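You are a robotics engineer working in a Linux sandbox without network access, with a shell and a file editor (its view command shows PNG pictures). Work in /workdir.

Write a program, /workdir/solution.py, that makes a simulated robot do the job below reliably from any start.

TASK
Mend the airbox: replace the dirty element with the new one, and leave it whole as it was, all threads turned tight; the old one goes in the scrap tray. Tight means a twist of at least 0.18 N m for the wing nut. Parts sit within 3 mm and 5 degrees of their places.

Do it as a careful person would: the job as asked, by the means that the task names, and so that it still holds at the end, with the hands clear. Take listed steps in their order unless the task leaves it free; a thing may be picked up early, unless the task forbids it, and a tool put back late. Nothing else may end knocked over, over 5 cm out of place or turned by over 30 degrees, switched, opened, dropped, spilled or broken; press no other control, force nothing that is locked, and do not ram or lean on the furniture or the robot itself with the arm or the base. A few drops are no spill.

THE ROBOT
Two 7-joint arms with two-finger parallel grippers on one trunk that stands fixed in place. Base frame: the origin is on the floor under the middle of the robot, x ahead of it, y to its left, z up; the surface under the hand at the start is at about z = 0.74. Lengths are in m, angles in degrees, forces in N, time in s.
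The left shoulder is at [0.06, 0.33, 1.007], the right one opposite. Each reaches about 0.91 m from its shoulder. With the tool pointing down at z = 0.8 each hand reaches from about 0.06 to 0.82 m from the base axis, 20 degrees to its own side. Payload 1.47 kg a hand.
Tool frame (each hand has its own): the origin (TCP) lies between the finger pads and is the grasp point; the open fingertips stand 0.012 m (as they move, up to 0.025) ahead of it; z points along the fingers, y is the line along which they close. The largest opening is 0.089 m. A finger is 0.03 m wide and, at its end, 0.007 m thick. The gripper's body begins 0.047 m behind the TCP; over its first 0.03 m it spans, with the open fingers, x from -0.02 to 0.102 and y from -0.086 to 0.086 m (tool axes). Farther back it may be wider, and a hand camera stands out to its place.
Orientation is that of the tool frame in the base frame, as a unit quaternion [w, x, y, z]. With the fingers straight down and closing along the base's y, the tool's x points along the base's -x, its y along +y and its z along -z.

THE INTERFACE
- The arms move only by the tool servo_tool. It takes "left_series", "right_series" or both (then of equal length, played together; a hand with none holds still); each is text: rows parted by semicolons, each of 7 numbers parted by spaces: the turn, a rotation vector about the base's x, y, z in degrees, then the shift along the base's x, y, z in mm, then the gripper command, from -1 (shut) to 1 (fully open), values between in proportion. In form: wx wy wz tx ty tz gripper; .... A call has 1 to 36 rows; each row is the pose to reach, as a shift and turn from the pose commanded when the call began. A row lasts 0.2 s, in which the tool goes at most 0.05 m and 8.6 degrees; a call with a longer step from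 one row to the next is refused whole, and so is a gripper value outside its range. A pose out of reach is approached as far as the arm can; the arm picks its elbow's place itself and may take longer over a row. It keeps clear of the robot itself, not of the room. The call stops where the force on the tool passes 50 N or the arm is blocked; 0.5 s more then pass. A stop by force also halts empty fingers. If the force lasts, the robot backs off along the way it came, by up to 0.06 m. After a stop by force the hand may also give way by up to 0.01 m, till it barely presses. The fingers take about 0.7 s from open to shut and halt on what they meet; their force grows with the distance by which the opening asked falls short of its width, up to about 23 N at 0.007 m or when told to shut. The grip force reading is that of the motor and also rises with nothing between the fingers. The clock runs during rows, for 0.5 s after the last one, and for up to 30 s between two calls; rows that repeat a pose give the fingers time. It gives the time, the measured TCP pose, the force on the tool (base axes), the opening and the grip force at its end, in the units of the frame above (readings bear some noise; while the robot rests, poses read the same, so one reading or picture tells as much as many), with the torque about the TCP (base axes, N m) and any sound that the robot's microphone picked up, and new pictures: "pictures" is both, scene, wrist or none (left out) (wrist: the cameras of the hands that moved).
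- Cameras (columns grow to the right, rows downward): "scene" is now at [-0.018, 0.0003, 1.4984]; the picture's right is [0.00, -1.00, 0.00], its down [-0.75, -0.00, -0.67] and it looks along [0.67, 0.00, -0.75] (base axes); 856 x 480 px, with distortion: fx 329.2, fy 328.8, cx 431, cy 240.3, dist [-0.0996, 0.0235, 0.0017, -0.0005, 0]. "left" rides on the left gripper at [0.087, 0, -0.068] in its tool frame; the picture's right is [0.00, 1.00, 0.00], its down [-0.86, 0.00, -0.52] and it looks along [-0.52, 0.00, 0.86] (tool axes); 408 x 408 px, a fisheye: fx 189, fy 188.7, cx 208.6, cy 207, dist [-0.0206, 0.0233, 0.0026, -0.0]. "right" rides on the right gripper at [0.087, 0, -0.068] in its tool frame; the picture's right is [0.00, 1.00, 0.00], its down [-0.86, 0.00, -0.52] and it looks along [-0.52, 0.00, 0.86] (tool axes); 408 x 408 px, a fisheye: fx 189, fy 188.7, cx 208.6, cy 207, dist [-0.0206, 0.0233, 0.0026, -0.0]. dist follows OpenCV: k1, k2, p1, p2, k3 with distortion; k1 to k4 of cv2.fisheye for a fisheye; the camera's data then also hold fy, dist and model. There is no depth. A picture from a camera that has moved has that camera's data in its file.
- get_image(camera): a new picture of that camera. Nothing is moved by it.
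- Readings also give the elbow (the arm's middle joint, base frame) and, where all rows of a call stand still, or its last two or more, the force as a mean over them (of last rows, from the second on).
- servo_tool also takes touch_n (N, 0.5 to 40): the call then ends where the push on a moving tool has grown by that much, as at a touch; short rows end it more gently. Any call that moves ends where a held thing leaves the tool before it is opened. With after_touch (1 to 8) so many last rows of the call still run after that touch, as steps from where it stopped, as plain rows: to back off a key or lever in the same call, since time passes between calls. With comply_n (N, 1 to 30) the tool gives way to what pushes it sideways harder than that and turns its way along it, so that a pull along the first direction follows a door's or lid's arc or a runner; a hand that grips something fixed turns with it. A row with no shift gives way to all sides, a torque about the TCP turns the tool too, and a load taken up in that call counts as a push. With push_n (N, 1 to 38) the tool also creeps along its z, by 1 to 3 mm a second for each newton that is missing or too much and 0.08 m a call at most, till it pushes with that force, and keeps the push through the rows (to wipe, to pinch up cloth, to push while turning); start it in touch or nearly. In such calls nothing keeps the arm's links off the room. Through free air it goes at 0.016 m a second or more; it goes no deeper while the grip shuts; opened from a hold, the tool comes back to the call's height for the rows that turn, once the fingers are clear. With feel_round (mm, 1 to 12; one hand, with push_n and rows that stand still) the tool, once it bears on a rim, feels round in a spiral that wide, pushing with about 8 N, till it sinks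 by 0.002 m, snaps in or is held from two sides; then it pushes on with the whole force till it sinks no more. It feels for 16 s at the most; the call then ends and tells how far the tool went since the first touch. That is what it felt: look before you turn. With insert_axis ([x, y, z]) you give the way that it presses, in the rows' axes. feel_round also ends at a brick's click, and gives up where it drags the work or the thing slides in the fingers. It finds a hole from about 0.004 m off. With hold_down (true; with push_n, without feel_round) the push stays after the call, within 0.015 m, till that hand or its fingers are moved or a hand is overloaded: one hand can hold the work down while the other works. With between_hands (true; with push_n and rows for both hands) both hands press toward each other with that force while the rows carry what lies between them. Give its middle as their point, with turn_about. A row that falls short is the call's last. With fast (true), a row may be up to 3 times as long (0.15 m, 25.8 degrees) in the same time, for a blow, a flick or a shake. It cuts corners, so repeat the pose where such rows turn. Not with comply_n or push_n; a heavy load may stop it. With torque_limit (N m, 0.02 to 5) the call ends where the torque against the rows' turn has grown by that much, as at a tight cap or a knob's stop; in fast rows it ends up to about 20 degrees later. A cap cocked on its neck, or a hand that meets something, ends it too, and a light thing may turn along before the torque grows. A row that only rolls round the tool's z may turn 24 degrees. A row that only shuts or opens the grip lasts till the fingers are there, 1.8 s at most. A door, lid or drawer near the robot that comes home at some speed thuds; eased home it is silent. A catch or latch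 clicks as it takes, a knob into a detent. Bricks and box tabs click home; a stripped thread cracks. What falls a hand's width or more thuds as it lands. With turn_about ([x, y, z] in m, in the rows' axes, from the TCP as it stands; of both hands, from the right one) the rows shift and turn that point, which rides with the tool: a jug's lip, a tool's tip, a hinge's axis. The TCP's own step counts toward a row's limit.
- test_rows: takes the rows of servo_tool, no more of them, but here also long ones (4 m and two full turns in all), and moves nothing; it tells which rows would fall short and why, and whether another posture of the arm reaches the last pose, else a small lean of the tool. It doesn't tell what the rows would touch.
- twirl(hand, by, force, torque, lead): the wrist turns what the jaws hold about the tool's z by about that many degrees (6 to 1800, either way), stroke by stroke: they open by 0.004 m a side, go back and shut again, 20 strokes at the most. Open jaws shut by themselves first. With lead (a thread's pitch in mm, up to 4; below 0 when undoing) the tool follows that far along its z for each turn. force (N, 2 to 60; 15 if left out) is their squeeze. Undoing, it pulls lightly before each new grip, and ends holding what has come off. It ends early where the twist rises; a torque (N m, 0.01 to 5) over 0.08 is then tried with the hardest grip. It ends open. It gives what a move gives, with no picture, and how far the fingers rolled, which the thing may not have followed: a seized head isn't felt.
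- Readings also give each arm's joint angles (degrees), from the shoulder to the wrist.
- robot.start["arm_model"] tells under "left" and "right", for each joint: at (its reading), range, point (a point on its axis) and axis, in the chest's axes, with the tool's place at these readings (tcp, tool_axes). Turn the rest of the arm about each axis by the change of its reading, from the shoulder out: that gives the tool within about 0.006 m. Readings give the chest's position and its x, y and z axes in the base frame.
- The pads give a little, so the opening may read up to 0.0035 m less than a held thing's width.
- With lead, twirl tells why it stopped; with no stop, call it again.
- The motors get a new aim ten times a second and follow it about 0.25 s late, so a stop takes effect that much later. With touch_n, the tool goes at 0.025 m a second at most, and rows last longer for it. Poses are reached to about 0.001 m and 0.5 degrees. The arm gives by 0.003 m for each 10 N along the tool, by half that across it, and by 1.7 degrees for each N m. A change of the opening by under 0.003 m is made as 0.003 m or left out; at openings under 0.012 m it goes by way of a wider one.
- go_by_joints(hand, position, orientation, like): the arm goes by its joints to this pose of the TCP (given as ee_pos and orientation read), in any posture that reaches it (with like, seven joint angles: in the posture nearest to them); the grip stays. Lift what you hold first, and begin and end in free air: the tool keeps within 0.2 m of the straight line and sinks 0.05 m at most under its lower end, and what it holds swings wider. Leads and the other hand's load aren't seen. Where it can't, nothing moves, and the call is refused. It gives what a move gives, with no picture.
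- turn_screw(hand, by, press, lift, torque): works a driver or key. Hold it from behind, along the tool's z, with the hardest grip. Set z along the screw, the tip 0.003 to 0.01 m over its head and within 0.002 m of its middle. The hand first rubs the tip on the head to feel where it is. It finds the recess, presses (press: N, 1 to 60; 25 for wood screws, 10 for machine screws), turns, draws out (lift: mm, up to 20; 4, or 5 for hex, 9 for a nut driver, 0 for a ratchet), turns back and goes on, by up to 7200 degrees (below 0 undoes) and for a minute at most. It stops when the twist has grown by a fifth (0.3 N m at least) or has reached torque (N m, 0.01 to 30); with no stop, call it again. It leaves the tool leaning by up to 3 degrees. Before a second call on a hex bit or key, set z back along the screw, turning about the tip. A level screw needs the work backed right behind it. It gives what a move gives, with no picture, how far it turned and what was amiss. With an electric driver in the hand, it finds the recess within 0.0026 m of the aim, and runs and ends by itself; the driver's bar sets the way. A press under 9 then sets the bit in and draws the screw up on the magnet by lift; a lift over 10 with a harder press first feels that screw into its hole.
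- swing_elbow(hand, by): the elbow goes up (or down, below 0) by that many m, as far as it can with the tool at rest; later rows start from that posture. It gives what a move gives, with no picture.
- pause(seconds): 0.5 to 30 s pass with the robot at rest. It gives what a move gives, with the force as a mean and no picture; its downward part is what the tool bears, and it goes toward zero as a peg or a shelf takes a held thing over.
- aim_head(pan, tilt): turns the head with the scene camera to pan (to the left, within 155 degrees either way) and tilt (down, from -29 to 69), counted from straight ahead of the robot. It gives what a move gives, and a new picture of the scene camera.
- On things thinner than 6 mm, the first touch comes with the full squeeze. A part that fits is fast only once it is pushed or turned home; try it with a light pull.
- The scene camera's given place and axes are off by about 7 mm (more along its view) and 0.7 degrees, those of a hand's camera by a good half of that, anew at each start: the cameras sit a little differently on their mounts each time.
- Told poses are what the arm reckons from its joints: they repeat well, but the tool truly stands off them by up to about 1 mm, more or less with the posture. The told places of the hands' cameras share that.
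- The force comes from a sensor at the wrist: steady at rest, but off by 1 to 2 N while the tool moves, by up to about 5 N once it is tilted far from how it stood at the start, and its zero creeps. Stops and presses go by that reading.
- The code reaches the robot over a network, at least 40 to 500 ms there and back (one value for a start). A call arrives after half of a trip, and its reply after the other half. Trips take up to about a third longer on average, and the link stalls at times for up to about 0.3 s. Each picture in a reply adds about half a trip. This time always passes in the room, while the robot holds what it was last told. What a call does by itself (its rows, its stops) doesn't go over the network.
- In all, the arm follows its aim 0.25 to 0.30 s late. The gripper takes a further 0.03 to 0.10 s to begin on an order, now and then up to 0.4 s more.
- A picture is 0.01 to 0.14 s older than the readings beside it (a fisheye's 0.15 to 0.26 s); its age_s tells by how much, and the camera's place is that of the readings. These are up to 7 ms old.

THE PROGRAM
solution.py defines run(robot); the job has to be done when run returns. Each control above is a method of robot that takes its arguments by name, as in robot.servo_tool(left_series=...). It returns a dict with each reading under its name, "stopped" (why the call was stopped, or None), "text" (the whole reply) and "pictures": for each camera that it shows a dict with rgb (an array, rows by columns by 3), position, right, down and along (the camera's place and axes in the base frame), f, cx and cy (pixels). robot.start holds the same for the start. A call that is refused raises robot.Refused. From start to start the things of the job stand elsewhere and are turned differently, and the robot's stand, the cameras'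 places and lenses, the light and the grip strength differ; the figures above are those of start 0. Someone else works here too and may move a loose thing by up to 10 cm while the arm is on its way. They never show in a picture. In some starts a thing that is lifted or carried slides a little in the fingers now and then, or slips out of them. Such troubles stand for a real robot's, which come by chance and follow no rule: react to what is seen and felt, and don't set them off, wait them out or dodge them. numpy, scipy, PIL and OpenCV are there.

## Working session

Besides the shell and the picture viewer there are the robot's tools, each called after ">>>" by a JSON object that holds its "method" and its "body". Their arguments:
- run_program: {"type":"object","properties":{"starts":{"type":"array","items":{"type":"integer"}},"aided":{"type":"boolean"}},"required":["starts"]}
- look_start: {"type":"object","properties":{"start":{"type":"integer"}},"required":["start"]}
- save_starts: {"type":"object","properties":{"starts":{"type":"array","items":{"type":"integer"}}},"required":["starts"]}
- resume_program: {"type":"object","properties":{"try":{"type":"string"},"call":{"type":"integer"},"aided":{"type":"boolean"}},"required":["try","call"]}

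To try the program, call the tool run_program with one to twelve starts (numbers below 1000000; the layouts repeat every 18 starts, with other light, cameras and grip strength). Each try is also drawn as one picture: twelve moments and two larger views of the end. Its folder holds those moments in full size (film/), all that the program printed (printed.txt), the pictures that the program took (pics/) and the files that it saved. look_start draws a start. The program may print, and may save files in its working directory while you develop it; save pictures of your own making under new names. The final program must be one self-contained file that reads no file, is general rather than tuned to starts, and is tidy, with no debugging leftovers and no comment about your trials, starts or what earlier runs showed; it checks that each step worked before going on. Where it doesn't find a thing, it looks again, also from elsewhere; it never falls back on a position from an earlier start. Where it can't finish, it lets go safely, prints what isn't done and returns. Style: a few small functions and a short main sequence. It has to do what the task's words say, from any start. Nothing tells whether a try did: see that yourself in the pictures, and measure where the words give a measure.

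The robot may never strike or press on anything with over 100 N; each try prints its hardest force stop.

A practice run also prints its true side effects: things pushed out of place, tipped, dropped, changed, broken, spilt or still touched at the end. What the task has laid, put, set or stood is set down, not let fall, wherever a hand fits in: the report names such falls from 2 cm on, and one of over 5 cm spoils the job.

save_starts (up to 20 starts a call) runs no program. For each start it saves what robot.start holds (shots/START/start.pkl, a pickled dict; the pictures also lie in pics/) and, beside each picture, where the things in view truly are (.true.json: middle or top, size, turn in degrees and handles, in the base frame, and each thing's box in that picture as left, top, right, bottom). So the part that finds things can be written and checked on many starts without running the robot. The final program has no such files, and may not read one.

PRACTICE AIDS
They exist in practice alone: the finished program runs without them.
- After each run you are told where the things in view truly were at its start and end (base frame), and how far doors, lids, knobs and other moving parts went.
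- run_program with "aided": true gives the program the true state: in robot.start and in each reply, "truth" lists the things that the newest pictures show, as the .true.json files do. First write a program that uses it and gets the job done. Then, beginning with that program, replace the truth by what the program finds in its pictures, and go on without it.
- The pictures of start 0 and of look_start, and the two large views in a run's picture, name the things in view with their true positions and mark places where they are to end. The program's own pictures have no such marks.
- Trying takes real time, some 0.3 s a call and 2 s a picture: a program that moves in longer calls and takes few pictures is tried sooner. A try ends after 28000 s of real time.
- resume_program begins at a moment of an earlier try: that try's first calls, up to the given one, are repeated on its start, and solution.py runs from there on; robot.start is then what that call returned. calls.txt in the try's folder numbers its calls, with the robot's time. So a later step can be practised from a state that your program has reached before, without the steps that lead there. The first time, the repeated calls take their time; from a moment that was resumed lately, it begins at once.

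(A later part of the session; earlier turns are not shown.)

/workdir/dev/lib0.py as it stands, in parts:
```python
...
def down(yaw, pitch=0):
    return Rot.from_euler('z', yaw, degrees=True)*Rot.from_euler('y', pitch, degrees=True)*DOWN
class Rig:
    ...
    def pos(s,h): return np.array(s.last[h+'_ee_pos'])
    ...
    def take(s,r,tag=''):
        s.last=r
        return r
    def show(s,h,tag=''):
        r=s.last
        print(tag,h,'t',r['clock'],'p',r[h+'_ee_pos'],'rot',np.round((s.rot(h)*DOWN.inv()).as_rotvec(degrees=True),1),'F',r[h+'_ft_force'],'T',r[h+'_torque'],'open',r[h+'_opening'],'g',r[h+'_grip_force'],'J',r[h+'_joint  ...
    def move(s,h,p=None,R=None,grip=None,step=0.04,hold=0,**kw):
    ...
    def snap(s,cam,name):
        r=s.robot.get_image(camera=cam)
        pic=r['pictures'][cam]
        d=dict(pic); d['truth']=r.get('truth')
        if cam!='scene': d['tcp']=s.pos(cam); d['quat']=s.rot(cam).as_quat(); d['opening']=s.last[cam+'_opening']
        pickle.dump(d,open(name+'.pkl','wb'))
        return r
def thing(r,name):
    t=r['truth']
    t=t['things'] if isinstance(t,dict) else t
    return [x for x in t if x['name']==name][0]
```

View /workdir/dev/m.png

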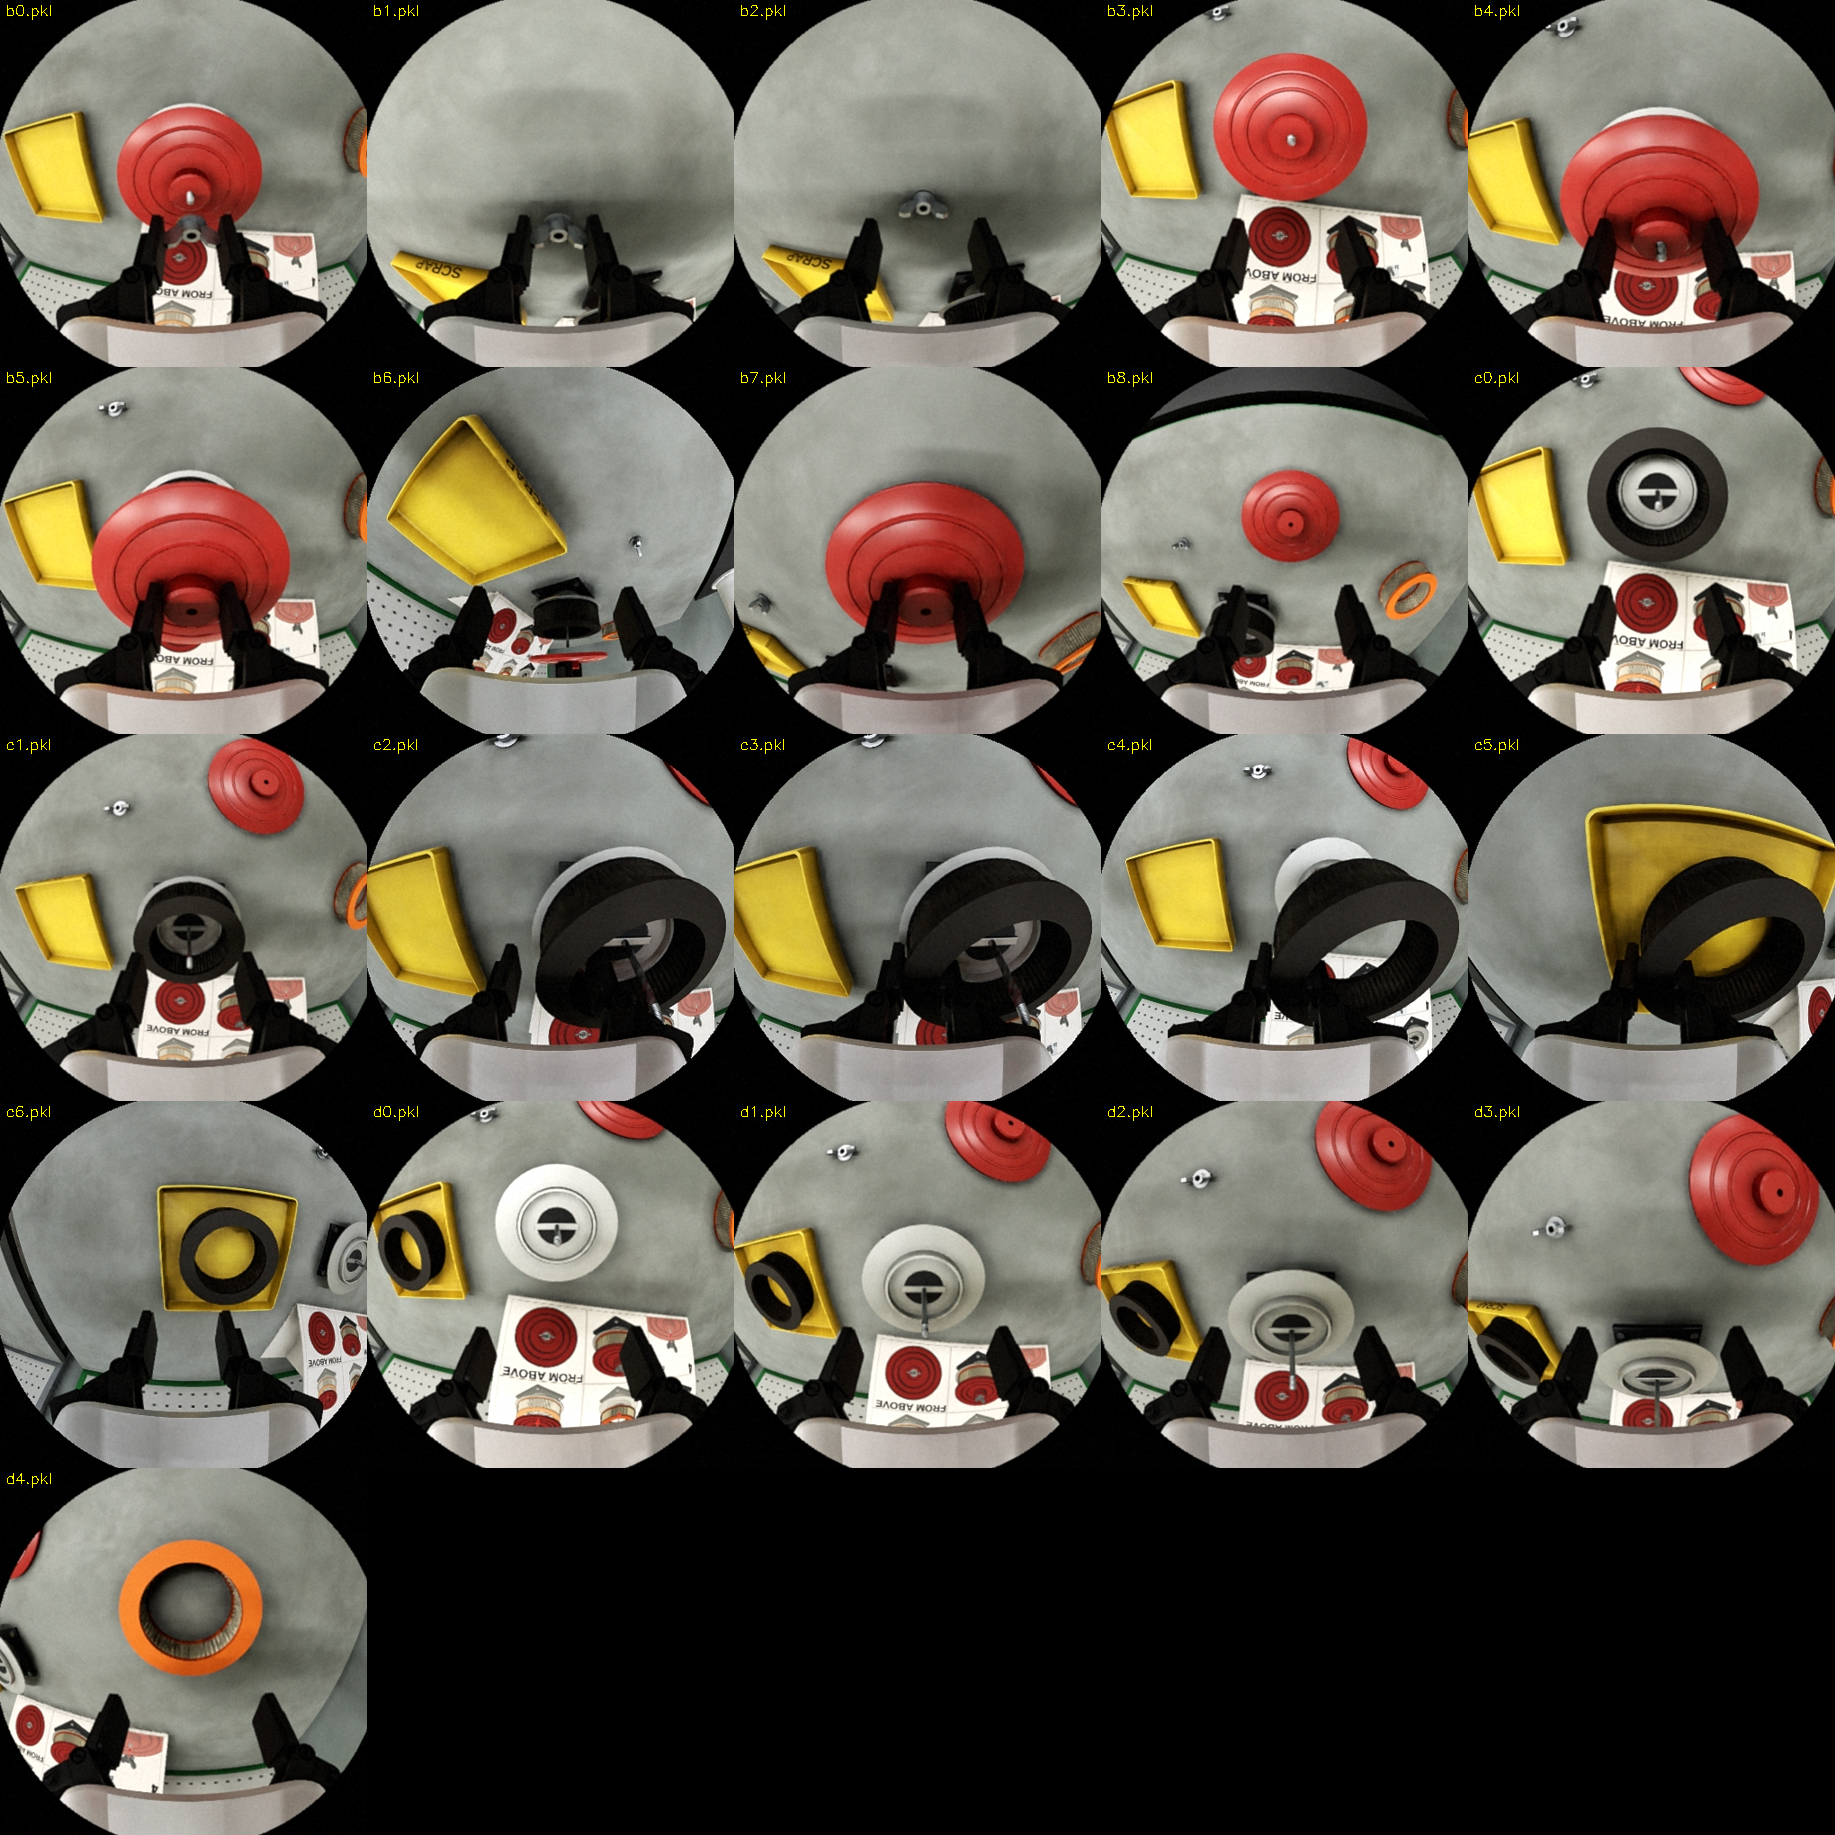

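```bash
cd /workdir; tail -2 runs/005_start4/calls.txt; cat > dev/t5.py <<'E'
def extra(r): return {k:v for k,v in r.items() if not k.startswith(('left_','right_','chest','head','text','truth','pictures'))}
def th(g,cam,name,*things):
    q=g.snap(cam,name)
    for t in things:
        try: x=thing(q,t); print('   ',x['name'],x['centre'],x['yaw'],x['tilt'],x['foot_top_z'])
        except IndexError: print('   no',t)
def run(robot):
    g=Rig(robot); c=np.array([.575,.05]); h='left'
    e=np.array([.512,.423])
    g.move(h,[e[0],e[1]+0.059,0.88],down(0),grip=0.1); g.move(h,[e[0],e[1]+0.059,0.782],down(0),hold=2); 
    g.move(h,grip=-1,hold=2); g.show(h,'elem grip'); th(g,h,'e0','new element')
    g.move(h,[e[0],e[1]+0.059,0.93],down(0)); th(g,h,'e1','new element')
    g.move(h,[c[0],c[1]+0.059,0.93],down(0)); th(g,h,'e2','new element')
    g.move(h,[c[0],c[1]+0.059,0.845],down(0),hold=2); th(g,h,'e3','new element')
    g.move(h,[c[0],c[1]+0.059,0.815],down(0),step=0.002,touch_n=3); g.show(h,'elem down'); th(g,h,'e4','new element')
    g.move(h,grip=0.0,hold=2); g.move(h,[c[0],c[1]+0.059,0.93],down(0)); g.move(h,[c[0]+.05,c[1],0.93],down(0),grip=0.4); th(g,h,'e5','new element')
    g.move(h,[0.361,0.15,0.93],down(0)); g.move(h,[0.361,0.15,0.7755],down(0),hold=2); g.move(h,grip=-1,hold=2); g.show(h,'lid grip')
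    g.move(h,[0.361,0.15,0.92],down(0)); g.move(h,[*c,0.92],down(0)); g.move(h,[*c,0.905],down(0),hold=2); th(g,h,'l0','airbox lid')
    g.move(h,[*c,0.85],down(0),step=0.002,touch_n=3); g.show(h,'lid down'); th(g,h,'l1','airbox lid','new element')
    g.move(h,grip=0.3,hold=2); g.move(h,[*c,0.92],down(0)); th(g,h,'l2','airbox lid')
    g.move(h,[0.399,-0.05,0.92],down(0)); g.move(h,[0.399,-0.05,0.7685],down(0),hold=2); g.move(h,grip=-1,hold=2); g.show(h,'nut grip')
    g.move(h,[0.399,-0.05,0.92],down(0)); g.move(h,[*c,0.92],down(0)); g.move(h,[*c,0.92],down(170)); g.move(h,[*c,0.92],down(300));g.move(h,[*c,0.897],down(300),hold=2); th(g,h,'n0','wing nut')
    g.move(h,[*c,0.875],down(300),step=0.001,touch_n=3); g.show(h,'nut down'); th(g,h,'n1','wing nut')
    for i in range(5):
        r=g.take(robot.twirl(hand='left',by=1800,lead=1.0,force=20,torque=0.3)); print(extra(r)); g.show('left'); th(g,h,'m%d'%i,'wing nut')
        if r['stopped']: break
    g.move(h,[*c,0.95]); th(g,h,'z','wing nut','airbox lid','new element')
E
cat dev/lib0.py dev/t5.py > solution.py
```

```text
105 356.2 s get_image
106 356.7 s get_image
```

>>> {"method": "resume_program", "body": {"try": "005_start4", "call": 104, "aided": true}}

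```text
start 4: the program ran to its end; ended at 596 s after 47 calls; force stops 0; side effects: none; picture: runs/006_start4/film.png
truly, at the start (base frame, m): new element middle [0.512, 0.423, 0.764], turned -97.0 degrees; airbox lid middle [0.575, 0.05, 0.839], turned -90.0 degrees; wing nut middle [0.575, 0.05, 0.861], turned -90.0 degrees; dirty element middle [0.575, 0.05, 0.808], turned -90.0 degrees; scrap tray top [0.595, -0.21, 0.744], turned -90.0 degrees; scrap tray middle [0.595, -0.21, 0.755], turned -90.0 degrees
truly, at the end (base frame, m): new element middle [0.575, 0.049, 0.808], turned -97.0 degrees; airbox lid middle [0.574, 0.049, 0.839], turned -97.0 degrees; wing nut middle [0.575, 0.05, 0.861], turned 54.0 degrees; dirty element middle [0.594, -0.212, 0.768], turned -93.0 degrees; scrap tray top [0.595, -0.21, 0.744], turned -90.0 degrees; leaflet middle [0.831, 0.155, 0.873], turned -100.0 degrees; scrap tray middle [0.595, -0.21, 0.755], turned -90.0 degrees
 F [-0.8, 0.9, 0.0] T [0.0, 0.02, 0.03] open 0.04 g 28.1 J [-58.2, 21.6, 83.1, 151.0, -41.5, 33.4, -119.1] stop None
    airbox lid [0.574, 0.05, 0.879] -98.0 0 [0.867, 0.892]
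lid down left t 396.0 p [0.5754, 0.0499, 0.8651] rot [-0.1 -0.2  0.1] F [0.1, 0.5, -2.7] T [-0.01, 0.0, 0.02] open 0.0397 g 27.9 J [-15.9, 43.5, 58.1, 94.3, -40.1, 65.1, -127.2] stop stopped in row 24 (left hand): the force on the tool changed by as much as was asked; the commanded pose now lies on the row's line, as far along as the tool got
    airbox lid [0.574, 0.049, 0.839] -97.0 0 [0.827, 0.851]
    new element [0.575, 0.049, 0.808] -97.0 0 [0.784, 0.832]
    airbox lid [0.574, 0.049, 0.839] -97.0 0 [0.827, 0.851]
nut grip left t 406.6 p [0.3981, -0.051, 0.7692] rot [-0.3 -0.1 -0.3] F [-0.2, 0.8, -0.6] T [-0.12, -0.02, 0.02] open 0.0381 g 28.0 J [-2.3, 40.2, 53.8, 116.9, -45.8, 46.4, -101.1] stop None
    wing nut [0.575, 0.049, 0.878] 28.0 1 [0.868, 0.889]
nut down left t 424.4 p [0.5751, 0.0507, 0.8903] rot [  0.4   0.2 -60.1] F [-0.3, 0.8, -0.8] T [-0.08, -0.01, 0.01] open 0.0381 g 28.5 J [21.7, 26.6, 8.3, 94.5, -4.7, 59.5, 151.4] stop stopped in row 9 (left hand): the force on the tool changed by as much as was asked; the commanded pose now lies on the row's line, as far along as the tool got
    wing nut [0.575, 0.049, 0.872] 28.0 1 [0.861, 0.883]
{'stopped': None, 'clock': 491.1, 'fingers rolled': 1210.0, 'strokes': 7}
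 left t 491.1 p [0.5761, 0.0501, 0.8895] rot [ -0.7  -0.7 -10.2] F [0.1, 0.7, -0.7] T [-0.11, 0.04, 0.02] open 0.056 g 0.0 J [-5.6, 32.6, 42.1, 94.7, -24.0, 61.3, -146.7] stop None
    wing nut [0.575, 0.05, 0.865] -101.0 0 [0.854, 0.875]
{'stopped': None, 'clock': 554.2, 'fingers rolled': 920.0, 'strokes': 6}
 left t 554.2 p [0.5762, 0.05, 0.889] rot [ -0.5  -0.1 -30.6] F [0.1, 1.3, -1.1] T [-0.2, 0.02, 0.01] open 0.057 g 0.0 J [-5.5, 33.2, 42.4, 93.9, -24.2, 62.2, -167.1] stop None
    wing nut [0.575, 0.05, 0.862] 59.0 0 [0.852, 0.873]
{'stopped': 'the grip shut on nothing', 'clock': 594.0, 'fingers rolled': 308.0, 'strokes': 3}
 left t 594.0 p [0.5758, 0.0503, 0.8863] rot [-0.4  0.2 53.1] F [2.7, -0.7, -0.5] T [-0.04, -0.03, 0.65] open 0.0051 g 26.8 J [6.0, 29.0, 27.2, 94.8, -14.5, 59.6, -89.2] stop the grip shut on nothing
    wing nut [0.575, 0.05, 0.861] 55.0 0 [0.851, 0.872]
    wing nut [0.575, 0.05, 0.861] 54.0 0 [0.851, 0.872]
    airbox lid [0.574, 0.049, 0.839] -97.0 0 [0.827, 0.851]
    new element [0.575, 0.049, 0.808] -97.0 0 [0.784, 0.832]
```

```bash
cd /workdir; cat >> dev/lib0.py <<'E'
def extra(r): return {k:v for k,v in r.items() if not k.startswith(('left_','right_','chest','head','text','truth','pictures'))}
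def th(g,cam,name,*things):
    q=g.snap(cam,name)
    for t in things:
        try: x=thing(q,t); print('   ',x['name'],x['centre'],x['yaw'],x['tilt'],x['foot_top_z'])
        except IndexError: print('   no',t)
def rows(g,h,rs,**kw):
    txt=';'.join(' '.join('%.3f'%v for v in r) for r in rs); g.grip[h]=rs[-1][-1]
    return g.take(g.robot.servo_tool(**{h+'_series':txt},**kw))
def G(w): return w/0.0445-1
def roll(g,h,a,dz,grip,rate=22.5,**kw):
    n=int(np.ceil(abs(a)/rate))
    return rows(g,h,[[0,0,a*k/n,0,0,dz*k/n,grip] for k in range(1,n+1)],**kw)
def tn(g):
    try:
        x=thing(g.last,'wing nut'); print('      nut',x['centre'],x['yaw'],x['tilt'],x['foot_top_z'], extra(g.last))
    except Exception as e: print('      ',extra(g.last))
E
cat > dev/t6.py <<'E'
def run(robot):
    g=Rig(robot); c=np.array([.575,.05]); h='left'
    g.move(h,[*c,0.888],down(90),grip=G(0.05)); g.move(h,[*c,0.888],down(90),hold=1); g.show(h)
    g.move(h,grip=-1); g.show(h,'grip'); th(g,h,'g0','wing nut')
    for i in range(5):
        roll(g,h,4,0,-1); g.show(h); tn(g)
    roll(g,h,-20,0,-1,rate=4); g.show(h,'back'); tn(g)
    roll(g,h,90,0,-1); g.show(h,'90'); tn(g)
    try: roll(g,h,90,0.5,-1); g.show(h,'90 lead'); tn(g)
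    except robot.Refused as e: print(e); roll(g,h,90,0,-1)
    for lim in (0.1,0.2,0.3):
        roll(g,h,-200,0,-1,rate=6,torque_limit=lim); g.show(h,'tighten %g'%lim); tn(g)
        g.take(robot.pause(seconds=1)); g.show(h)
        roll(g,h,60,0,-1,rate=6); g.show(h,'undo'); tn(g)
    roll(g,h,-200,0,-1,rate=22,torque_limit=0.1); g.show(h,'fast tighten'); tn(g)
    for i in range(6):
        roll(g,h,-3,0,-1); g.show(h); tn(g)
E
cat dev/lib0.py dev/t6.py > solution.py
```

```text
(no output)
```

>>> {"method": "resume_program", "body": {"try": "003_start4", "call": 32, "aided": true}}

```text
start 4: the program ran to its end; ended at 105 s after 28 calls; force stops 0; side effects: cleaner nut is still touched; picture: runs/007_start4/film.png
truly, at the start (base frame, m): new element middle [0.512, 0.423, 0.764], turned -97.0 degrees; airbox lid middle [0.575, 0.05, 0.839], turned -90.0 degrees; wing nut middle [0.575, 0.05, 0.861], turned -90.0 degrees; dirty element middle [0.575, 0.05, 0.808], turned -90.0 degrees; scrap tray top [0.595, -0.21, 0.744], turned -90.0 degrees; scrap tray middle [0.595, -0.21, 0.755], turned -90.0 degrees
truly, at the end (base frame, m): new element middle [0.512, 0.423, 0.764], turned -97.0 degrees; airbox lid middle [0.574, 0.05, 0.839], turned -90.0 degrees; wing nut middle [0.575, 0.05, 0.861], turned -90.0 degrees; dirty element middle [0.575, 0.05, 0.808], turned -90.0 degrees; scrap tray top [0.595, -0.21, 0.744], turned -90.0 degrees; leaflet middle [0.831, 0.155, 0.873], turned -100.0 degrees; scrap tray middle [0.595, -0.21, 0.755], turned -90.0 degrees
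-68.4] stop stopped in row 5 (left hand): the torque grew by the amount asked; the commanded pose is now the measured one
      nut [0.575, 0.05, 0.862] -78.0 0 [0.851, 0.872] {'stopped': 'stopped in row 5 (left hand): the torque grew by the amount asked; the commanded pose is now the measured one', 'clock': 98.4, "left joints allow a turn about the tool's z of": [120.0, -260.0], 'stopped in row 5 (left hand)': 'the torque grew by the amount asked; the commanded pose is now the measured one'}
 left t 99.4 p [0.5754, 0.0506, 0.8881] rot [ 0.4 -0.7 99.8] F [-0.2, 0.1, 0.0] T [-0.08, -0.04, 0.21] open 0.0038 g 25.7 J [68.4, 37.3, -51.0, 93.1, 30.6, 64.9, -70.6] stop None
      nut [0.575, 0.05, 0.862] -80.0 0 [0.851, 0.872] {'stopped': None, 'clock': 99.4, "left joints allow a turn about the tool's z of": [120.0, -260.0]}
 left t 100.5 p [0.5755, 0.0506, 0.8881] rot [ 0.4 -0.6 97.1] F [0.5, 0.1, -0.1] T [-0.09, 0.01, 0.24] open 0.0038 g 25.5 J [68.0, 37.0, -50.4, 93.2, 30.1, 64.7, -72.9] stop None
      nut [0.575, 0.05, 0.861] -83.0 0 [0.851, 0.872] {'stopped': None, 'clock': 100.5, "left joints allow a turn about the tool's z of": [110.0, -260.0]}
 left t 101.5 p [0.5755, 0.0504, 0.8886] rot [ 0.1 -0.6 93.9] F [0.3, -0.7, 0.3] T [0.02, 0.04, 0.14] open 0.0038 g 25.9 J [67.7, 36.5, -49.8, 93.4, 29.6, 64.3, -75.8] stop None
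      nut [0.575, 0.05, 0.861] -86.0 0 [0.851, 0.872] {'stopped': None, 'clock': 101.5, "left joints allow a turn about the tool's z of": [110.0, -270.0]}
 left t 102.6 p [0.5755, 0.0504, 0.8886] rot [ 0.3 -0.5 91.1] F [1.3, -1.3, 0.2] T [0.08, -0.03, 0.27] open 0.0045 g 25.6 J [67.2, 36.2, -49.1, 93.4, 29.1, 64.1, -78.3] stop None
      nut [0.575, 0.05, 0.861] -88.0 0 [0.851, 0.872] {'stopped': None, 'clock': 102.6, "left joints allow a turn about the tool's z of": [110.0, -270.0]}
 left t 103.7 p [0.5755, 0.0503, 0.8886] rot [ 0.3 -0.5 88.9] F [-0.1, 0.3, 0.3] T [-0.16, 0.03, 0.65] open 0.0045 g 26.2 J [66.8, 35.9, -48.6, 93.4, 28.7, 64.0, -80.3] stop None
      nut [0.575, 0.05, 0.861] -90.0 0 [0.851, 0.872] {'stopped': None, 'clock': 103.7, "left joints allow a turn about the tool's z of": [100.0, -270.0]}
 left t 104.7 p [0.5755, 0.0504, 0.8887] rot [ 0.3 -0.5 86.1] F [-0.7, 0.3, 0.3] T [-0.17, 0.02, 0.83] open 0.0061 g 26.8 J [66.4, 35.6, -47.9, 93.5, 28.2, 63.8, -82.8] stop None
      nut [0.575, 0.05, 0.861] -90.0 0 [0.851, 0.872] {'stopped': None, 'clock': 104.7, "left joints allow a turn about the tool's z of": [100.0, -280.0]}
```

```bash
cd /workdir; sed 's/ J \[[^]]*\]//' runs/007_start4/printed.txt | cut -c1-210
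```

```text
 left t 55.1 p [0.5751, 0.0507, 0.888] rot [ 0.3  0.1 90. ] F [-0.3, 0.6, -0.1] T [-0.08, -0.05, 0.0] open 0.0499 g 0.0 stop None
grip left t 56.6 p [0.5756, 0.0507, 0.8882] rot [ 0.1  0.  90. ] F [1.9, -0.1, 0.2] T [0.02, -0.05, -0.03] open 0.0038 g 26.4 stop None
    wing nut [0.575, 0.05, 0.861] -90.0 0 [0.851, 0.872]
 left t 58.1 p [0.5755, 0.0507, 0.8882] rot [-0.1 -0.1 93. ] F [3.7, -0.3, -0.3] T [0.0, -0.1, -0.32] open 0.0045 g 25.8 stop None
      nut [0.575, 0.05, 0.861] -87.0 0 [0.851, 0.872] {'stopped': None, 'clock': 58.1, "left joints allow a turn about the tool's z of": [110.0, -270.0]}
 left t 59.4 p [0.5754, 0.0507, 0.8882] rot [-0.1 -0.1 97.4] F [3.2, 1.2, -0.2] T [-0.12, -0.07, -0.25] open 0.0045 g 25.9 stop None
      nut [0.575, 0.05, 0.861] -83.0 0 [0.851, 0.872] {'stopped': None, 'clock': 59.4, "left joints allow a turn about the tool's z of": [110.0, -260.0]}
 left t 60.4 p [0.5754, 0.0507, 0.8882] rot [-1.000e-01 -1.000e-01  1.013e+02] F [0.8, 1.1, 0.2] T [-0.09, 0.01, -0.2] open 0.0038 g 25.9 stop None
      nut [0.575, 0.05, 0.862] -79.0 0 [0.851, 0.872] {'stopped': None, 'clock': 60.4, "left joints allow a turn about the tool's z of": [120.0, -260.0]}
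 left t 61.5 p [0.5754, 0.0507, 0.8882] rot [-1.000e-01 -1.000e-01  1.053e+02] F [0.0, 0.7, -0.2] T [-0.12, 0.0, -0.14] open 0.0038 g 25.6 stop None
      nut [0.575, 0.05, 0.862] -75.0 0 [0.851, 0.872] {'stopped': None, 'clock': 61.5, "left joints allow a turn about the tool's z of": [120.0, -260.0]}
 left t 62.5 p [0.5753, 0.0507, 0.8882] rot [-1.000e-01 -1.000e-01  1.095e+02] F [0.5, 0.5, -0.5] T [-0.04, 0.05, -0.12] open 0.0038 g 26.2 stop None
      nut [0.575, 0.05, 0.862] -71.0 0 [0.851, 0.872] {'stopped': None, 'clock': 62.5, "left joints allow a turn about the tool's z of": [130.0, -250.0]}
back left t 64.6 p [0.5756, 0.0508, 0.8882] rot [-0.   0.1 90.4] F [3.1, -0.5, 0.2] T [-0.01, -0.05, 0.28] open 0.0045 g 25.9 stop None
      nut [0.575, 0.05, 0.861] -89.0 0 [0.851, 0.872] {'stopped': None, 'clock': 64.6, "left joints allow a turn about the tool's z of": [110.0, -270.0]}
90 left t 66.3 p [0.5749, 0.0502, 0.8884] rot [ -0.4  -0.  179.8] F [-0.3, 0.2, 1.8] T [-0.07, -0.04, -0.01] open 0.0038 g 25.6 stop None
      nut [0.575, 0.05, 0.862] 0.0 0 [0.851, 0.872] {'stopped': None, 'clock': 66.3, "left joints allow a turn about the tool's z of": [190.0, -180.0]}
90 lead left t 68.0 p [0.5756, 0.0499, 0.8887] rot [  0.1  -0.1 -90.1] F [1.2, -1.0, -0.1] T [-0.09, -0.1, -0.02] open 0.0038 g 26.2 stop None
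      nut [0.575, 0.05, 0.862] 90.0 0 [0.851, 0.872] {'stopped': None, 'clock': 68.0, "left joints allow a turn about the tool's z of": [280.0, -90.0]}
tighten 0.1 left t 75.7 p [0.5754, 0.0507, 0.8882] rot [  0.3  -0.  110.2] F [0.0, 1.0, -0.1] T [-0.09, -0.01, -0.09] open 0.0038 g 26.1 stop stopped in row 28 (left hand): the torque grew by the amount asked; 
      nut [0.575, 0.05, 0.862] -70.0 0 [0.851, 0.872] {'stopped': 'stopped in row 28 (left hand): the torque grew by the amount asked; the commanded pose is now the measured one', 'clock': 75.7, "left joints al
 left t 77.5 p [0.5754, 0.0507, 0.8882] rot [  0.3  -0.  110.4] F [-0.3, 0.8, 0.1] T [-0.09, -0.03, -0.07] open 0.0038 g 25.9 stop None
undo left t 80.4 p [0.5751, 0.0505, 0.8884] rot [  0.2   0.3 170.2] F [-0.3, 0.5, -0.4] T [-0.07, 0.03, -0.01] open 0.0038 g 25.2 stop None
      nut [0.575, 0.05, 0.862] -10.0 0 [0.851, 0.872] {'stopped': None, 'clock': 80.4, "left joints allow a turn about the tool's z of": [190.0, -190.0]}
tighten 0.2 left t 84.0 p [0.5755, 0.0507, 0.8882] rot [ 0.1 -0.3 98.4] F [0.1, 0.8, -0.5] T [-0.13, -0.02, -0.21] open 0.0038 g 25.7 stop stopped in row 13 (left hand): the torque grew by the amount asked; the
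      nut [0.575, 0.05, 0.861] -82.0 0 [0.851, 0.872] {'stopped': 'stopped in row 13 (left hand): the torque grew by the amount asked; the commanded pose is now the measured one', 'clock': 84.0, "left joints al
 left t 85.8 p [0.5755, 0.0507, 0.8882] rot [ 0.1 -0.3 98.5] F [-0.2, 0.7, -0.3] T [-0.02, -0.02, -0.21] open 0.0038 g 26.3 stop None
undo left t 88.7 p [0.5752, 0.0505, 0.8884] rot [  0.5  -0.  158.9] F [0.0, 0.4, -0.1] T [-0.02, 0.01, -0.02] open 0.0038 g 25.5 stop None
      nut [0.575, 0.05, 0.862] -21.0 0 [0.851, 0.872] {'stopped': None, 'clock': 88.7, "left joints allow a turn about the tool's z of": [170.0, -200.0]}
tighten 0.3 left t 92.1 p [0.5755, 0.0506, 0.8882] rot [ 0.4 -0.5 93.6] F [0.5, 0.6, -0.2] T [-0.17, -0.02, -0.21] open 0.0038 g 26.1 stop stopped in row 12 (left hand): the torque grew by the amount asked; the
      nut [0.575, 0.05, 0.861] -87.0 0 [0.851, 0.872] {'stopped': 'stopped in row 12 (left hand): the torque grew by the amount asked; the commanded pose is now the measured one', 'clock': 92.1, "left joints al
 left t 93.8 p [0.5755, 0.0506, 0.8882] rot [ 0.4 -0.5 93.7] F [0.7, 0.2, -0.3] T [-0.12, 0.0, -0.19] open 0.0038 g 25.5 stop None
undo left t 96.7 p [0.5753, 0.0505, 0.8883] rot [  0.6  -0.2 154. ] F [0.1, 0.5, -0.3] T [-0.09, 0.04, -0.01] open 0.0038 g 25.3 stop None
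      nut [0.575, 0.05, 0.862] -26.0 0 [0.851, 0.872] {'stopped': None, 'clock': 96.7, "left joints allow a turn about the tool's z of": [170.0, -210.0]}
fast tighten left t 98.4 p [0.5754, 0.0505, 0.8881] rot [  0.4  -0.7 102.2] F [-0.6, 1.3, 0.8] T [-0.12, -0.02, -0.18] open 0.0038 g 25.3 stop stopped in row 5 (left hand): the torque grew by the amount asked; 
      nut [0.575, 0.05, 0.862] -78.0 0 [0.851, 0.872] {'stopped': 'stopped in row 5 (left hand): the torque grew by the amount asked; the commanded pose is now the measured one', 'clock': 98.4, "left joints all
 left t 99.4 p [0.5754, 0.0506, 0.8881] rot [ 0.4 -0.7 99.8] F [-0.2, 0.1, 0.0] T [-0.08, -0.04, 0.21] open 0.0038 g 25.7 stop None
      nut [0.575, 0.05, 0.862] -80.0 0 [0.851, 0.872] {'stopped': None, 'clock': 99.4, "left joints allow a turn about the tool's z of": [120.0, -260.0]}
 left t 100.5 p [0.5755, 0.0506, 0.8881] rot [ 0.4 -0.6 97.1] F [0.5, 0.1, -0.1] T [-0.09, 0.01, 0.24] open 0.0038 g 25.5 stop None
      nut [0.575, 0.05, 0.861] -83.0 0 [0.851, 0.872] {'stopped': None, 'clock': 100.5, "left joints allow a turn about the tool's z of": [110.0, -260.0]}
 left t 101.5 p [0.5755, 0.0504, 0.8886] rot [ 0.1 -0.6 93.9] F [0.3, -0.7, 0.3] T [0.02, 0.04, 0.14] open 0.0038 g 25.9 stop None
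      nut [0.575, 0.05, 0.861] -86.0 0 [0.851, 0.872] {'stopped': None, 'clock': 101.5, "left joints allow a turn about the tool's z of": [110.0, -270.0]}
 left t 102.6 p [0.5755, 0.0504, 0.8886] rot [ 0.3 -0.5 91.1] F [1.3, -1.3, 0.2] T [0.08, -0.03, 0.27] open 0.0045 g 25.6 stop None
      nut [0.575, 0.05, 0.861] -88.0 0 [0.851, 0.872] {'stopped': None, 'clock': 102.6, "left joints allow a turn about the tool's z of": [110.0, -270.0]}
 left t 103.7 p [0.5755, 0.0503, 0.8886] rot [ 0.3 -0.5 88.9] F [-0.1, 0.3, 0.3] T [-0.16, 0.03, 0.65] open 0.0045 g 26.2 stop None
      nut [0.575, 0.05, 0.861] -90.0 0 [0.851, 0.872] {'stopped': None, 'clock': 103.7, "left joints allow a turn about the tool's z of": [100.0, -270.0]}
 left t 104.7 p [0.5755, 0.0504, 0.8887] rot [ 0.3 -0.5 86.1] F [-0.7, 0.3, 0.3] T [-0.17, 0.02, 0.83] open 0.0061 g 26.8 stop None
      nut [0.575, 0.05, 0.861] -90.0 0 [0.851, 0.872] {'stopped': None, 'clock': 104.7, "left joints allow a turn about the tool's z of": [100.0, -280.0]}
```

```bash
cd /workdir; tail -48 runs/006_start4/calls.txt | tr '\n' '|'; cat > dev/t7.py <<'E'
def probe(g,h,c,R,ztop,zlow,offs,name,f=3):
    for o in offs:
        p=np.array(c)+np.array(o)/1000
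        g.move(h,[*p,ztop],R); g.move(h,[*p,ztop],R,hold=1); a=g.pos(h)
        g.move(h,[*p,zlow],R,step=0.002,touch_n=f); r=g.last
        try: x=thing(g.snap(h,'p') ,name)
        except IndexError: x={}
        print(name,o,'xy',np.round((g.pos(h)[:2]-c)*1000,1),'z',g.pos(h)[2],'F',r[h+'_ft_force'],x.get('centre'),x.get('tilt'),x.get('foot_top_z'))
        g.move(h,[*g.pos(h)[:2],ztop],R)
def run(robot):
    g=Rig(robot); c=np.array([.575,.05]); h='left'
    g.move(h,[c[0],c[1]+0.059,0.845],down(0),hold=2)
    probe(g,h,c+[0,0.059],down(0),0.842,0.815,[(0,0),(2,0),(4,0),(6,0),(-3,0),(-5,0),(0,3),(0,-3)],'new element')
    g.move(h,[c[0],c[1]+0.059,0.842],down(0),hold=2);g.move(h,[c[0],c[1]+0.059,0.815],down(0),step=0.002,touch_n=3)
    g.move(h,grip=0.0,hold=2); g.move(h,[c[0],c[1]+0.059,0.93],down(0)); g.move(h,[c[0]+.05,c[1],0.93],down(0),grip=0.4)
    g.move(h,[0.361,0.15,0.93],down(0)); g.move(h,[0.361,0.15,0.7755],down(0),hold=2); g.move(h,grip=-1,hold=2)
    g.move(h,[0.361,0.15,0.92],down(0)); g.move(h,[*c,0.92],down(0)); g.move(h,[*c,0.905],down(0),hold=2)
    probe(g,h,c,down(0),0.903,0.85,[(0,0),(0,1),(0,2),(0,3),(0,-1),(0,-2),(0,-3),(2,0),(3,0),(-2,0),(0,5)],'airbox lid')
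    g.move(h,[*c,0.903],down(0),hold=2); g.move(h,[*c,0.85],down(0),step=0.002,touch_n=3)
    g.move(h,grip=0.3,hold=2); g.move(h,[*c,0.92],down(0))
    g.move(h,[0.399,-0.05,0.92],down(0)); g.move(h,[0.399,-0.05,0.7685],down(0),hold=2); g.move(h,grip=-1,hold=2)
    g.move(h,[0.399,-0.05,0.92],down(0)); g.move(h,[*c,0.92],down(0))
    probe(g,h,c,down(0),0.895,0.875,[(0,0),(0,0.5),(0,1),(0,1.5),(0,2),(0,3),(0,-0.5),(0,-1),(0,-1.5),(0,-2),(0,-3),(1,0),(2,0),(-1,0),(-2,0)],'wing nut')
E
cat dev/lib0.py dev/t7.py > solution.py
```

```text
104 351.6 s servo_tool|105 353.8 s servo_tool|106 356.4 s servo_tool|107 358.3 s servo_tool|108 358.6 s get_image|109 360.4 s servo_tool|110 360.8 s get_image|111 364.6 s servo_tool|112 364.9 s get_image|113 367.7 s servo_tool|114 368.0 s get_image|115 371.4 s servo_tool|116 371.7 s get_image|117 373.5 s servo_tool|118 375.0 s servo_tool|119 376.4 s servo_tool|120 376.6 s get_image|121 379.2 s servo_tool|122 381.3 s servo_tool|123 383.1 s servo_tool|124 384.8 s servo_tool|125 387.7 s servo_tool|126 390.0 s servo_tool|127 390.3 s get_image|128 396.0 s servo_tool|129 396.3 s get_image|130 398.1 s servo_tool|131 399.4 s servo_tool|132 399.8 s get_image|133 402.0 s servo_tool|134 404.0 s servo_tool|135 406.6 s servo_tool|136 408.3 s servo_tool|137 410.3 s servo_tool|138 415.6 s servo_tool|139 419.9 s servo_tool|140 421.3 s servo_tool|141 421.6 s get_image|142 424.4 s servo_tool|143 424.7 s get_image|144 491.1 s twirl|145 491.4 s get_image|146 554.2 s twirl|147 554.5 s get_image|148 594.0 s twirl|149 594.3 s get_image|150 595.7 s servo_tool|151 596.0 s get_image|
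```

>>> {"method": "resume_program", "body": {"try": "006_start4", "call": 111, "aided": true}}

```text
start 4: the program ran to its end; ended at 635 s after 191 calls; force stops 0; side effects: cleaner nut is still touched; picture: runs/008_start4/film.png
truly, at the start (base frame, m): new element middle [0.512, 0.423, 0.764], turned -97.0 degrees; airbox lid middle [0.575, 0.05, 0.839], turned -90.0 degrees; wing nut middle [0.575, 0.05, 0.861], turned -90.0 degrees; dirty element middle [0.575, 0.05, 0.808], turned -90.0 degrees; scrap tray top [0.595, -0.21, 0.744], turned -90.0 degrees; scrap tray middle [0.595, -0.21, 0.755], turned -90.0 degrees
truly, at the end (base frame, m): new element middle [0.575, 0.049, 0.808], turned -97.0 degrees; airbox lid middle [0.574, 0.05, 0.839], turned -93.0 degrees; wing nut middle [0.574, 0.05, 0.875], turned 89.0 degrees; dirty element middle [0.594, -0.212, 0.768], turned -93.0 degrees; scrap tray top [0.595, -0.21, 0.744], turned -90.0 degrees; leaflet middle [0.831, 0.155, 0.873], turned -100.0 degrees; scrap tray middle [0.595, -0.21, 0.755], turned -90.0 degrees
75, 0.05, 0.839] 0 [0.827, 0.851]
airbox lid (0, 1) xy [0.5 0.5] z 0.8825 F [0.2, 0.4, -2.7] [0.574, 0.051, 0.859] 0 [0.846, 0.871]
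airbox lid (0, 2) xy [0.5 0.9] z 0.8841 F [2.6, -2.8, -3.5] [0.575, 0.051, 0.86] 0 [0.848, 0.873]
airbox lid (0, 3) xy [0.2 2.3] z 0.8862 F [0.0, -1.2, -1.3] [0.574, 0.052, 0.863] 0 [0.85, 0.875]
airbox lid (0, -1) xy [ 0.  -0.6] z 0.8727 F [0.4, 1.1, -2.6] [0.574, 0.049, 0.849] 0 [0.837, 0.862]
airbox lid (0, -2) xy [ 0.6 -1.1] z 0.8842 F [0.2, 2.9, -3.0] [0.575, 0.049, 0.86] 0 [0.848, 0.873]
airbox lid (0, -3) xy [ 1.  -2.6] z 0.8861 F [-0.2, 3.1, -1.7] [0.575, 0.047, 0.863] 0 [0.851, 0.875]
airbox lid (2, 0) xy [1.7 0. ] z 0.8721 F [0.1, 0.5, -2.8] [0.576, 0.05, 0.848] 0 [0.836, 0.861]
airbox lid (3, 0) xy [2.5 0.3] z 0.8855 F [-0.1, 0.5, -2.9] [0.577, 0.05, 0.862] 0 [0.849, 0.875]
airbox lid (-2, 0) xy [-0.4 -0.1] z 0.8851 F [2.4, 0.4, -2.0] [0.574, 0.05, 0.861] 0 [0.849, 0.874]
airbox lid (0, 5) xy [-0.6  3.9] z 0.8877 F [0.3, -1.5, -1.6] [0.574, 0.054, 0.864] 0 [0.852, 0.877]
wing nut (0, 0) xy [-0.3 -0.1] z 0.886 F [-0.7, 1.0, -0.4] [0.575, 0.05, 0.867] 0 [0.857, 0.878]
wing nut (0, 0.5) xy [-0.3  0. ] z 0.886 F [0.0, 0.7, -0.4] [0.575, 0.05, 0.867] 0 [0.857, 0.878]
wing nut (0, 1) xy [-0.5  0.2] z 0.8864 F [0.0, 0.6, -0.6] [0.575, 0.05, 0.867] 0 [0.857, 0.878]
wing nut (0, 1.5) xy [-0.5  0. ] z 0.8869 F [0.0, -0.1, 0.1] [0.575, 0.05, 0.867] 0 [0.857, 0.878]
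wing nut (0, 2) xy [-0.3  1.6] z 0.8926 F [0.4, -0.3, -1.0] [0.575, 0.051, 0.873] 0 [0.862, 0.884]
wing nut (0, 3) xy [0.1 2.6] z 0.8931 F [-0.2, 0.8, -0.7] [0.575, 0.052, 0.874] 0 [0.863, 0.884]
wing nut (0, -0.5) xy [-0.3  0.2] z 0.8871 F [0.4, 1.1, -0.4] [0.575, 0.05, 0.867] 0 [0.857, 0.878]
wing nut (0, -1) xy [-0.5  0. ] z 0.8872 F [-0.2, 1.2, -0.5] [0.575, 0.05, 0.867] 0 [0.857, 0.878]
wing nut (0, -1.5) xy [-0.3 -0.6] z 0.8917 F [-0.1, 0.3, -1.2] [0.575, 0.049, 0.872] 0 [0.862, 0.883]
wing nut (0, -2) xy [ 0.2 -1.1] z 0.8926 F [-0.4, 1.7, -0.6] [0.576, 0.049, 0.873] 0 [0.862, 0.883]
wing nut (0, -3) xy [-0.4 -3.9] z 0.8935 F [0.3, 0.6, -0.6] [0.575, 0.046, 0.874] 0 [0.863, 0.884]
wing nut (1, 0) xy [0.3 0.1] z 0.8916 F [-0.4, 1.1, -0.9] [0.576, 0.05, 0.872] 0 [0.862, 0.883]
wing nut (2, 0) xy [2.4 0.1] z 0.8935 F [0.0, 1.1, -0.2] [0.578, 0.05, 0.874] 0 [0.863, 0.884]
wing nut (-1, 0) xy [-0.7  0.1] z 0.8874 F [0.8, 0.4, -0.4] [0.575, 0.05, 0.867] 0 [0.857, 0.878]
wing nut (-2, 0) xy [-1.5  0.3] z 0.8884 F [0.4, 0.6, -0.5] [0.575, 0.05, 0.868] 4 [0.857, 0.88]
```

```bash
cd /workdir; cat runs/008_start4/printed.txt | cut -c1-210
```

```text
new element (0, 0) xy [ 0.3 -0.7] z 0.8262 F [-0.2, 0.2, -0.4] [0.575, 0.049, 0.808] 0 [0.784, 0.832]
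new element (2, 0) xy [ 1.4 -0.5] z 0.8263 F [-1.0, 0.3, -0.5] [0.576, 0.05, 0.808] 0 [0.784, 0.832]
new element (4, 0) xy [ 3.2 -0.2] z 0.8315 F [-1.9, 0.2, -1.0] [0.578, 0.05, 0.814] 1 [0.788, 0.839]
new element (6, 0) xy [6.5 0.5] z 0.8339 F [0.2, 0.9, -0.6] [0.581, 0.051, 0.816] 1 [0.79, 0.842]
new element (-3, 0) xy [-2.1  0. ] z 0.8315 F [1.5, 1.2, -1.3] [0.573, 0.05, 0.814] 1 [0.789, 0.839]
new element (-5, 0) xy [-4.7  0.2] z 0.8353 F [0.3, -0.3, -0.4] [0.57, 0.05, 0.818] 1 [0.792, 0.843]
new element (0, 3) xy [0.  1.5] z 0.83 F [0.0, -2.2, -0.8] [0.575, 0.052, 0.813] 1 [0.787, 0.838]
new element (0, -3) xy [ 0.1 -2.8] z 0.8325 F [0.3, 2.3, -1.4] [0.575, 0.047, 0.815] 1 [0.79, 0.839]
airbox lid (0, 0) xy [ 0.6 -0.3] z 0.8629 F [0.1, 0.9, -3.2] [0.575, 0.05, 0.839] 0 [0.827, 0.851]
airbox lid (0, 1) xy [0.5 0.5] z 0.8825 F [0.2, 0.4, -2.7] [0.574, 0.051, 0.859] 0 [0.846, 0.871]
airbox lid (0, 2) xy [0.5 0.9] z 0.8841 F [2.6, -2.8, -3.5] [0.575, 0.051, 0.86] 0 [0.848, 0.873]
airbox lid (0, 3) xy [0.2 2.3] z 0.8862 F [0.0, -1.2, -1.3] [0.574, 0.052, 0.863] 0 [0.85, 0.875]
airbox lid (0, -1) xy [ 0.  -0.6] z 0.8727 F [0.4, 1.1, -2.6] [0.574, 0.049, 0.849] 0 [0.837, 0.862]
airbox lid (0, -2) xy [ 0.6 -1.1] z 0.8842 F [0.2, 2.9, -3.0] [0.575, 0.049, 0.86] 0 [0.848, 0.873]
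airbox lid (0, -3) xy [ 1.  -2.6] z 0.8861 F [-0.2, 3.1, -1.7] [0.575, 0.047, 0.863] 0 [0.851, 0.875]
airbox lid (2, 0) xy [1.7 0. ] z 0.8721 F [0.1, 0.5, -2.8] [0.576, 0.05, 0.848] 0 [0.836, 0.861]
airbox lid (3, 0) xy [2.5 0.3] z 0.8855 F [-0.1, 0.5, -2.9] [0.577, 0.05, 0.862] 0 [0.849, 0.875]
airbox lid (-2, 0) xy [-0.4 -0.1] z 0.8851 F [2.4, 0.4, -2.0] [0.574, 0.05, 0.861] 0 [0.849, 0.874]
airbox lid (0, 5) xy [-0.6  3.9] z 0.8877 F [0.3, -1.5, -1.6] [0.574, 0.054, 0.864] 0 [0.852, 0.877]
wing nut (0, 0) xy [-0.3 -0.1] z 0.886 F [-0.7, 1.0, -0.4] [0.575, 0.05, 0.867] 0 [0.857, 0.878]
wing nut (0, 0.5) xy [-0.3  0. ] z 0.886 F [0.0, 0.7, -0.4] [0.575, 0.05, 0.867] 0 [0.857, 0.878]
wing nut (0, 1) xy [-0.5  0.2] z 0.8864 F [0.0, 0.6, -0.6] [0.575, 0.05, 0.867] 0 [0.857, 0.878]
wing nut (0, 1.5) xy [-0.5  0. ] z 0.8869 F [0.0, -0.1, 0.1] [0.575, 0.05, 0.867] 0 [0.857, 0.878]
wing nut (0, 2) xy [-0.3  1.6] z 0.8926 F [0.4, -0.3, -1.0] [0.575, 0.051, 0.873] 0 [0.862, 0.884]
wing nut (0, 3) xy [0.1 2.6] z 0.8931 F [-0.2, 0.8, -0.7] [0.575, 0.052, 0.874] 0 [0.863, 0.884]
wing nut (0, -0.5) xy [-0.3  0.2] z 0.8871 F [0.4, 1.1, -0.4] [0.575, 0.05, 0.867] 0 [0.857, 0.878]
wing nut (0, -1) xy [-0.5  0. ] z 0.8872 F [-0.2, 1.2, -0.5] [0.575, 0.05, 0.867] 0 [0.857, 0.878]
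wing nut (0, -1.5) xy [-0.3 -0.6] z 0.8917 F [-0.1, 0.3, -1.2] [0.575, 0.049, 0.872] 0 [0.862, 0.883]
wing nut (0, -2) xy [ 0.2 -1.1] z 0.8926 F [-0.4, 1.7, -0.6] [0.576, 0.049, 0.873] 0 [0.862, 0.883]
wing nut (0, -3) xy [-0.4 -3.9] z 0.8935 F [0.3, 0.6, -0.6] [0.575, 0.046, 0.874] 0 [0.863, 0.884]
wing nut (1, 0) xy [0.3 0.1] z 0.8916 F [-0.4, 1.1, -0.9] [0.576, 0.05, 0.872] 0 [0.862, 0.883]
wing nut (2, 0) xy [2.4 0.1] z 0.8935 F [0.0, 1.1, -0.2] [0.578, 0.05, 0.874] 0 [0.863, 0.884]
wing nut (-1, 0) xy [-0.7  0.1] z 0.8874 F [0.8, 0.4, -0.4] [0.575, 0.05, 0.867] 0 [0.857, 0.878]
wing nut (-2, 0) xy [-1.5  0.3] z 0.8884 F [0.4, 0.6, -0.5] [0.575, 0.05, 0.868] 4 [0.857, 0.88]
```

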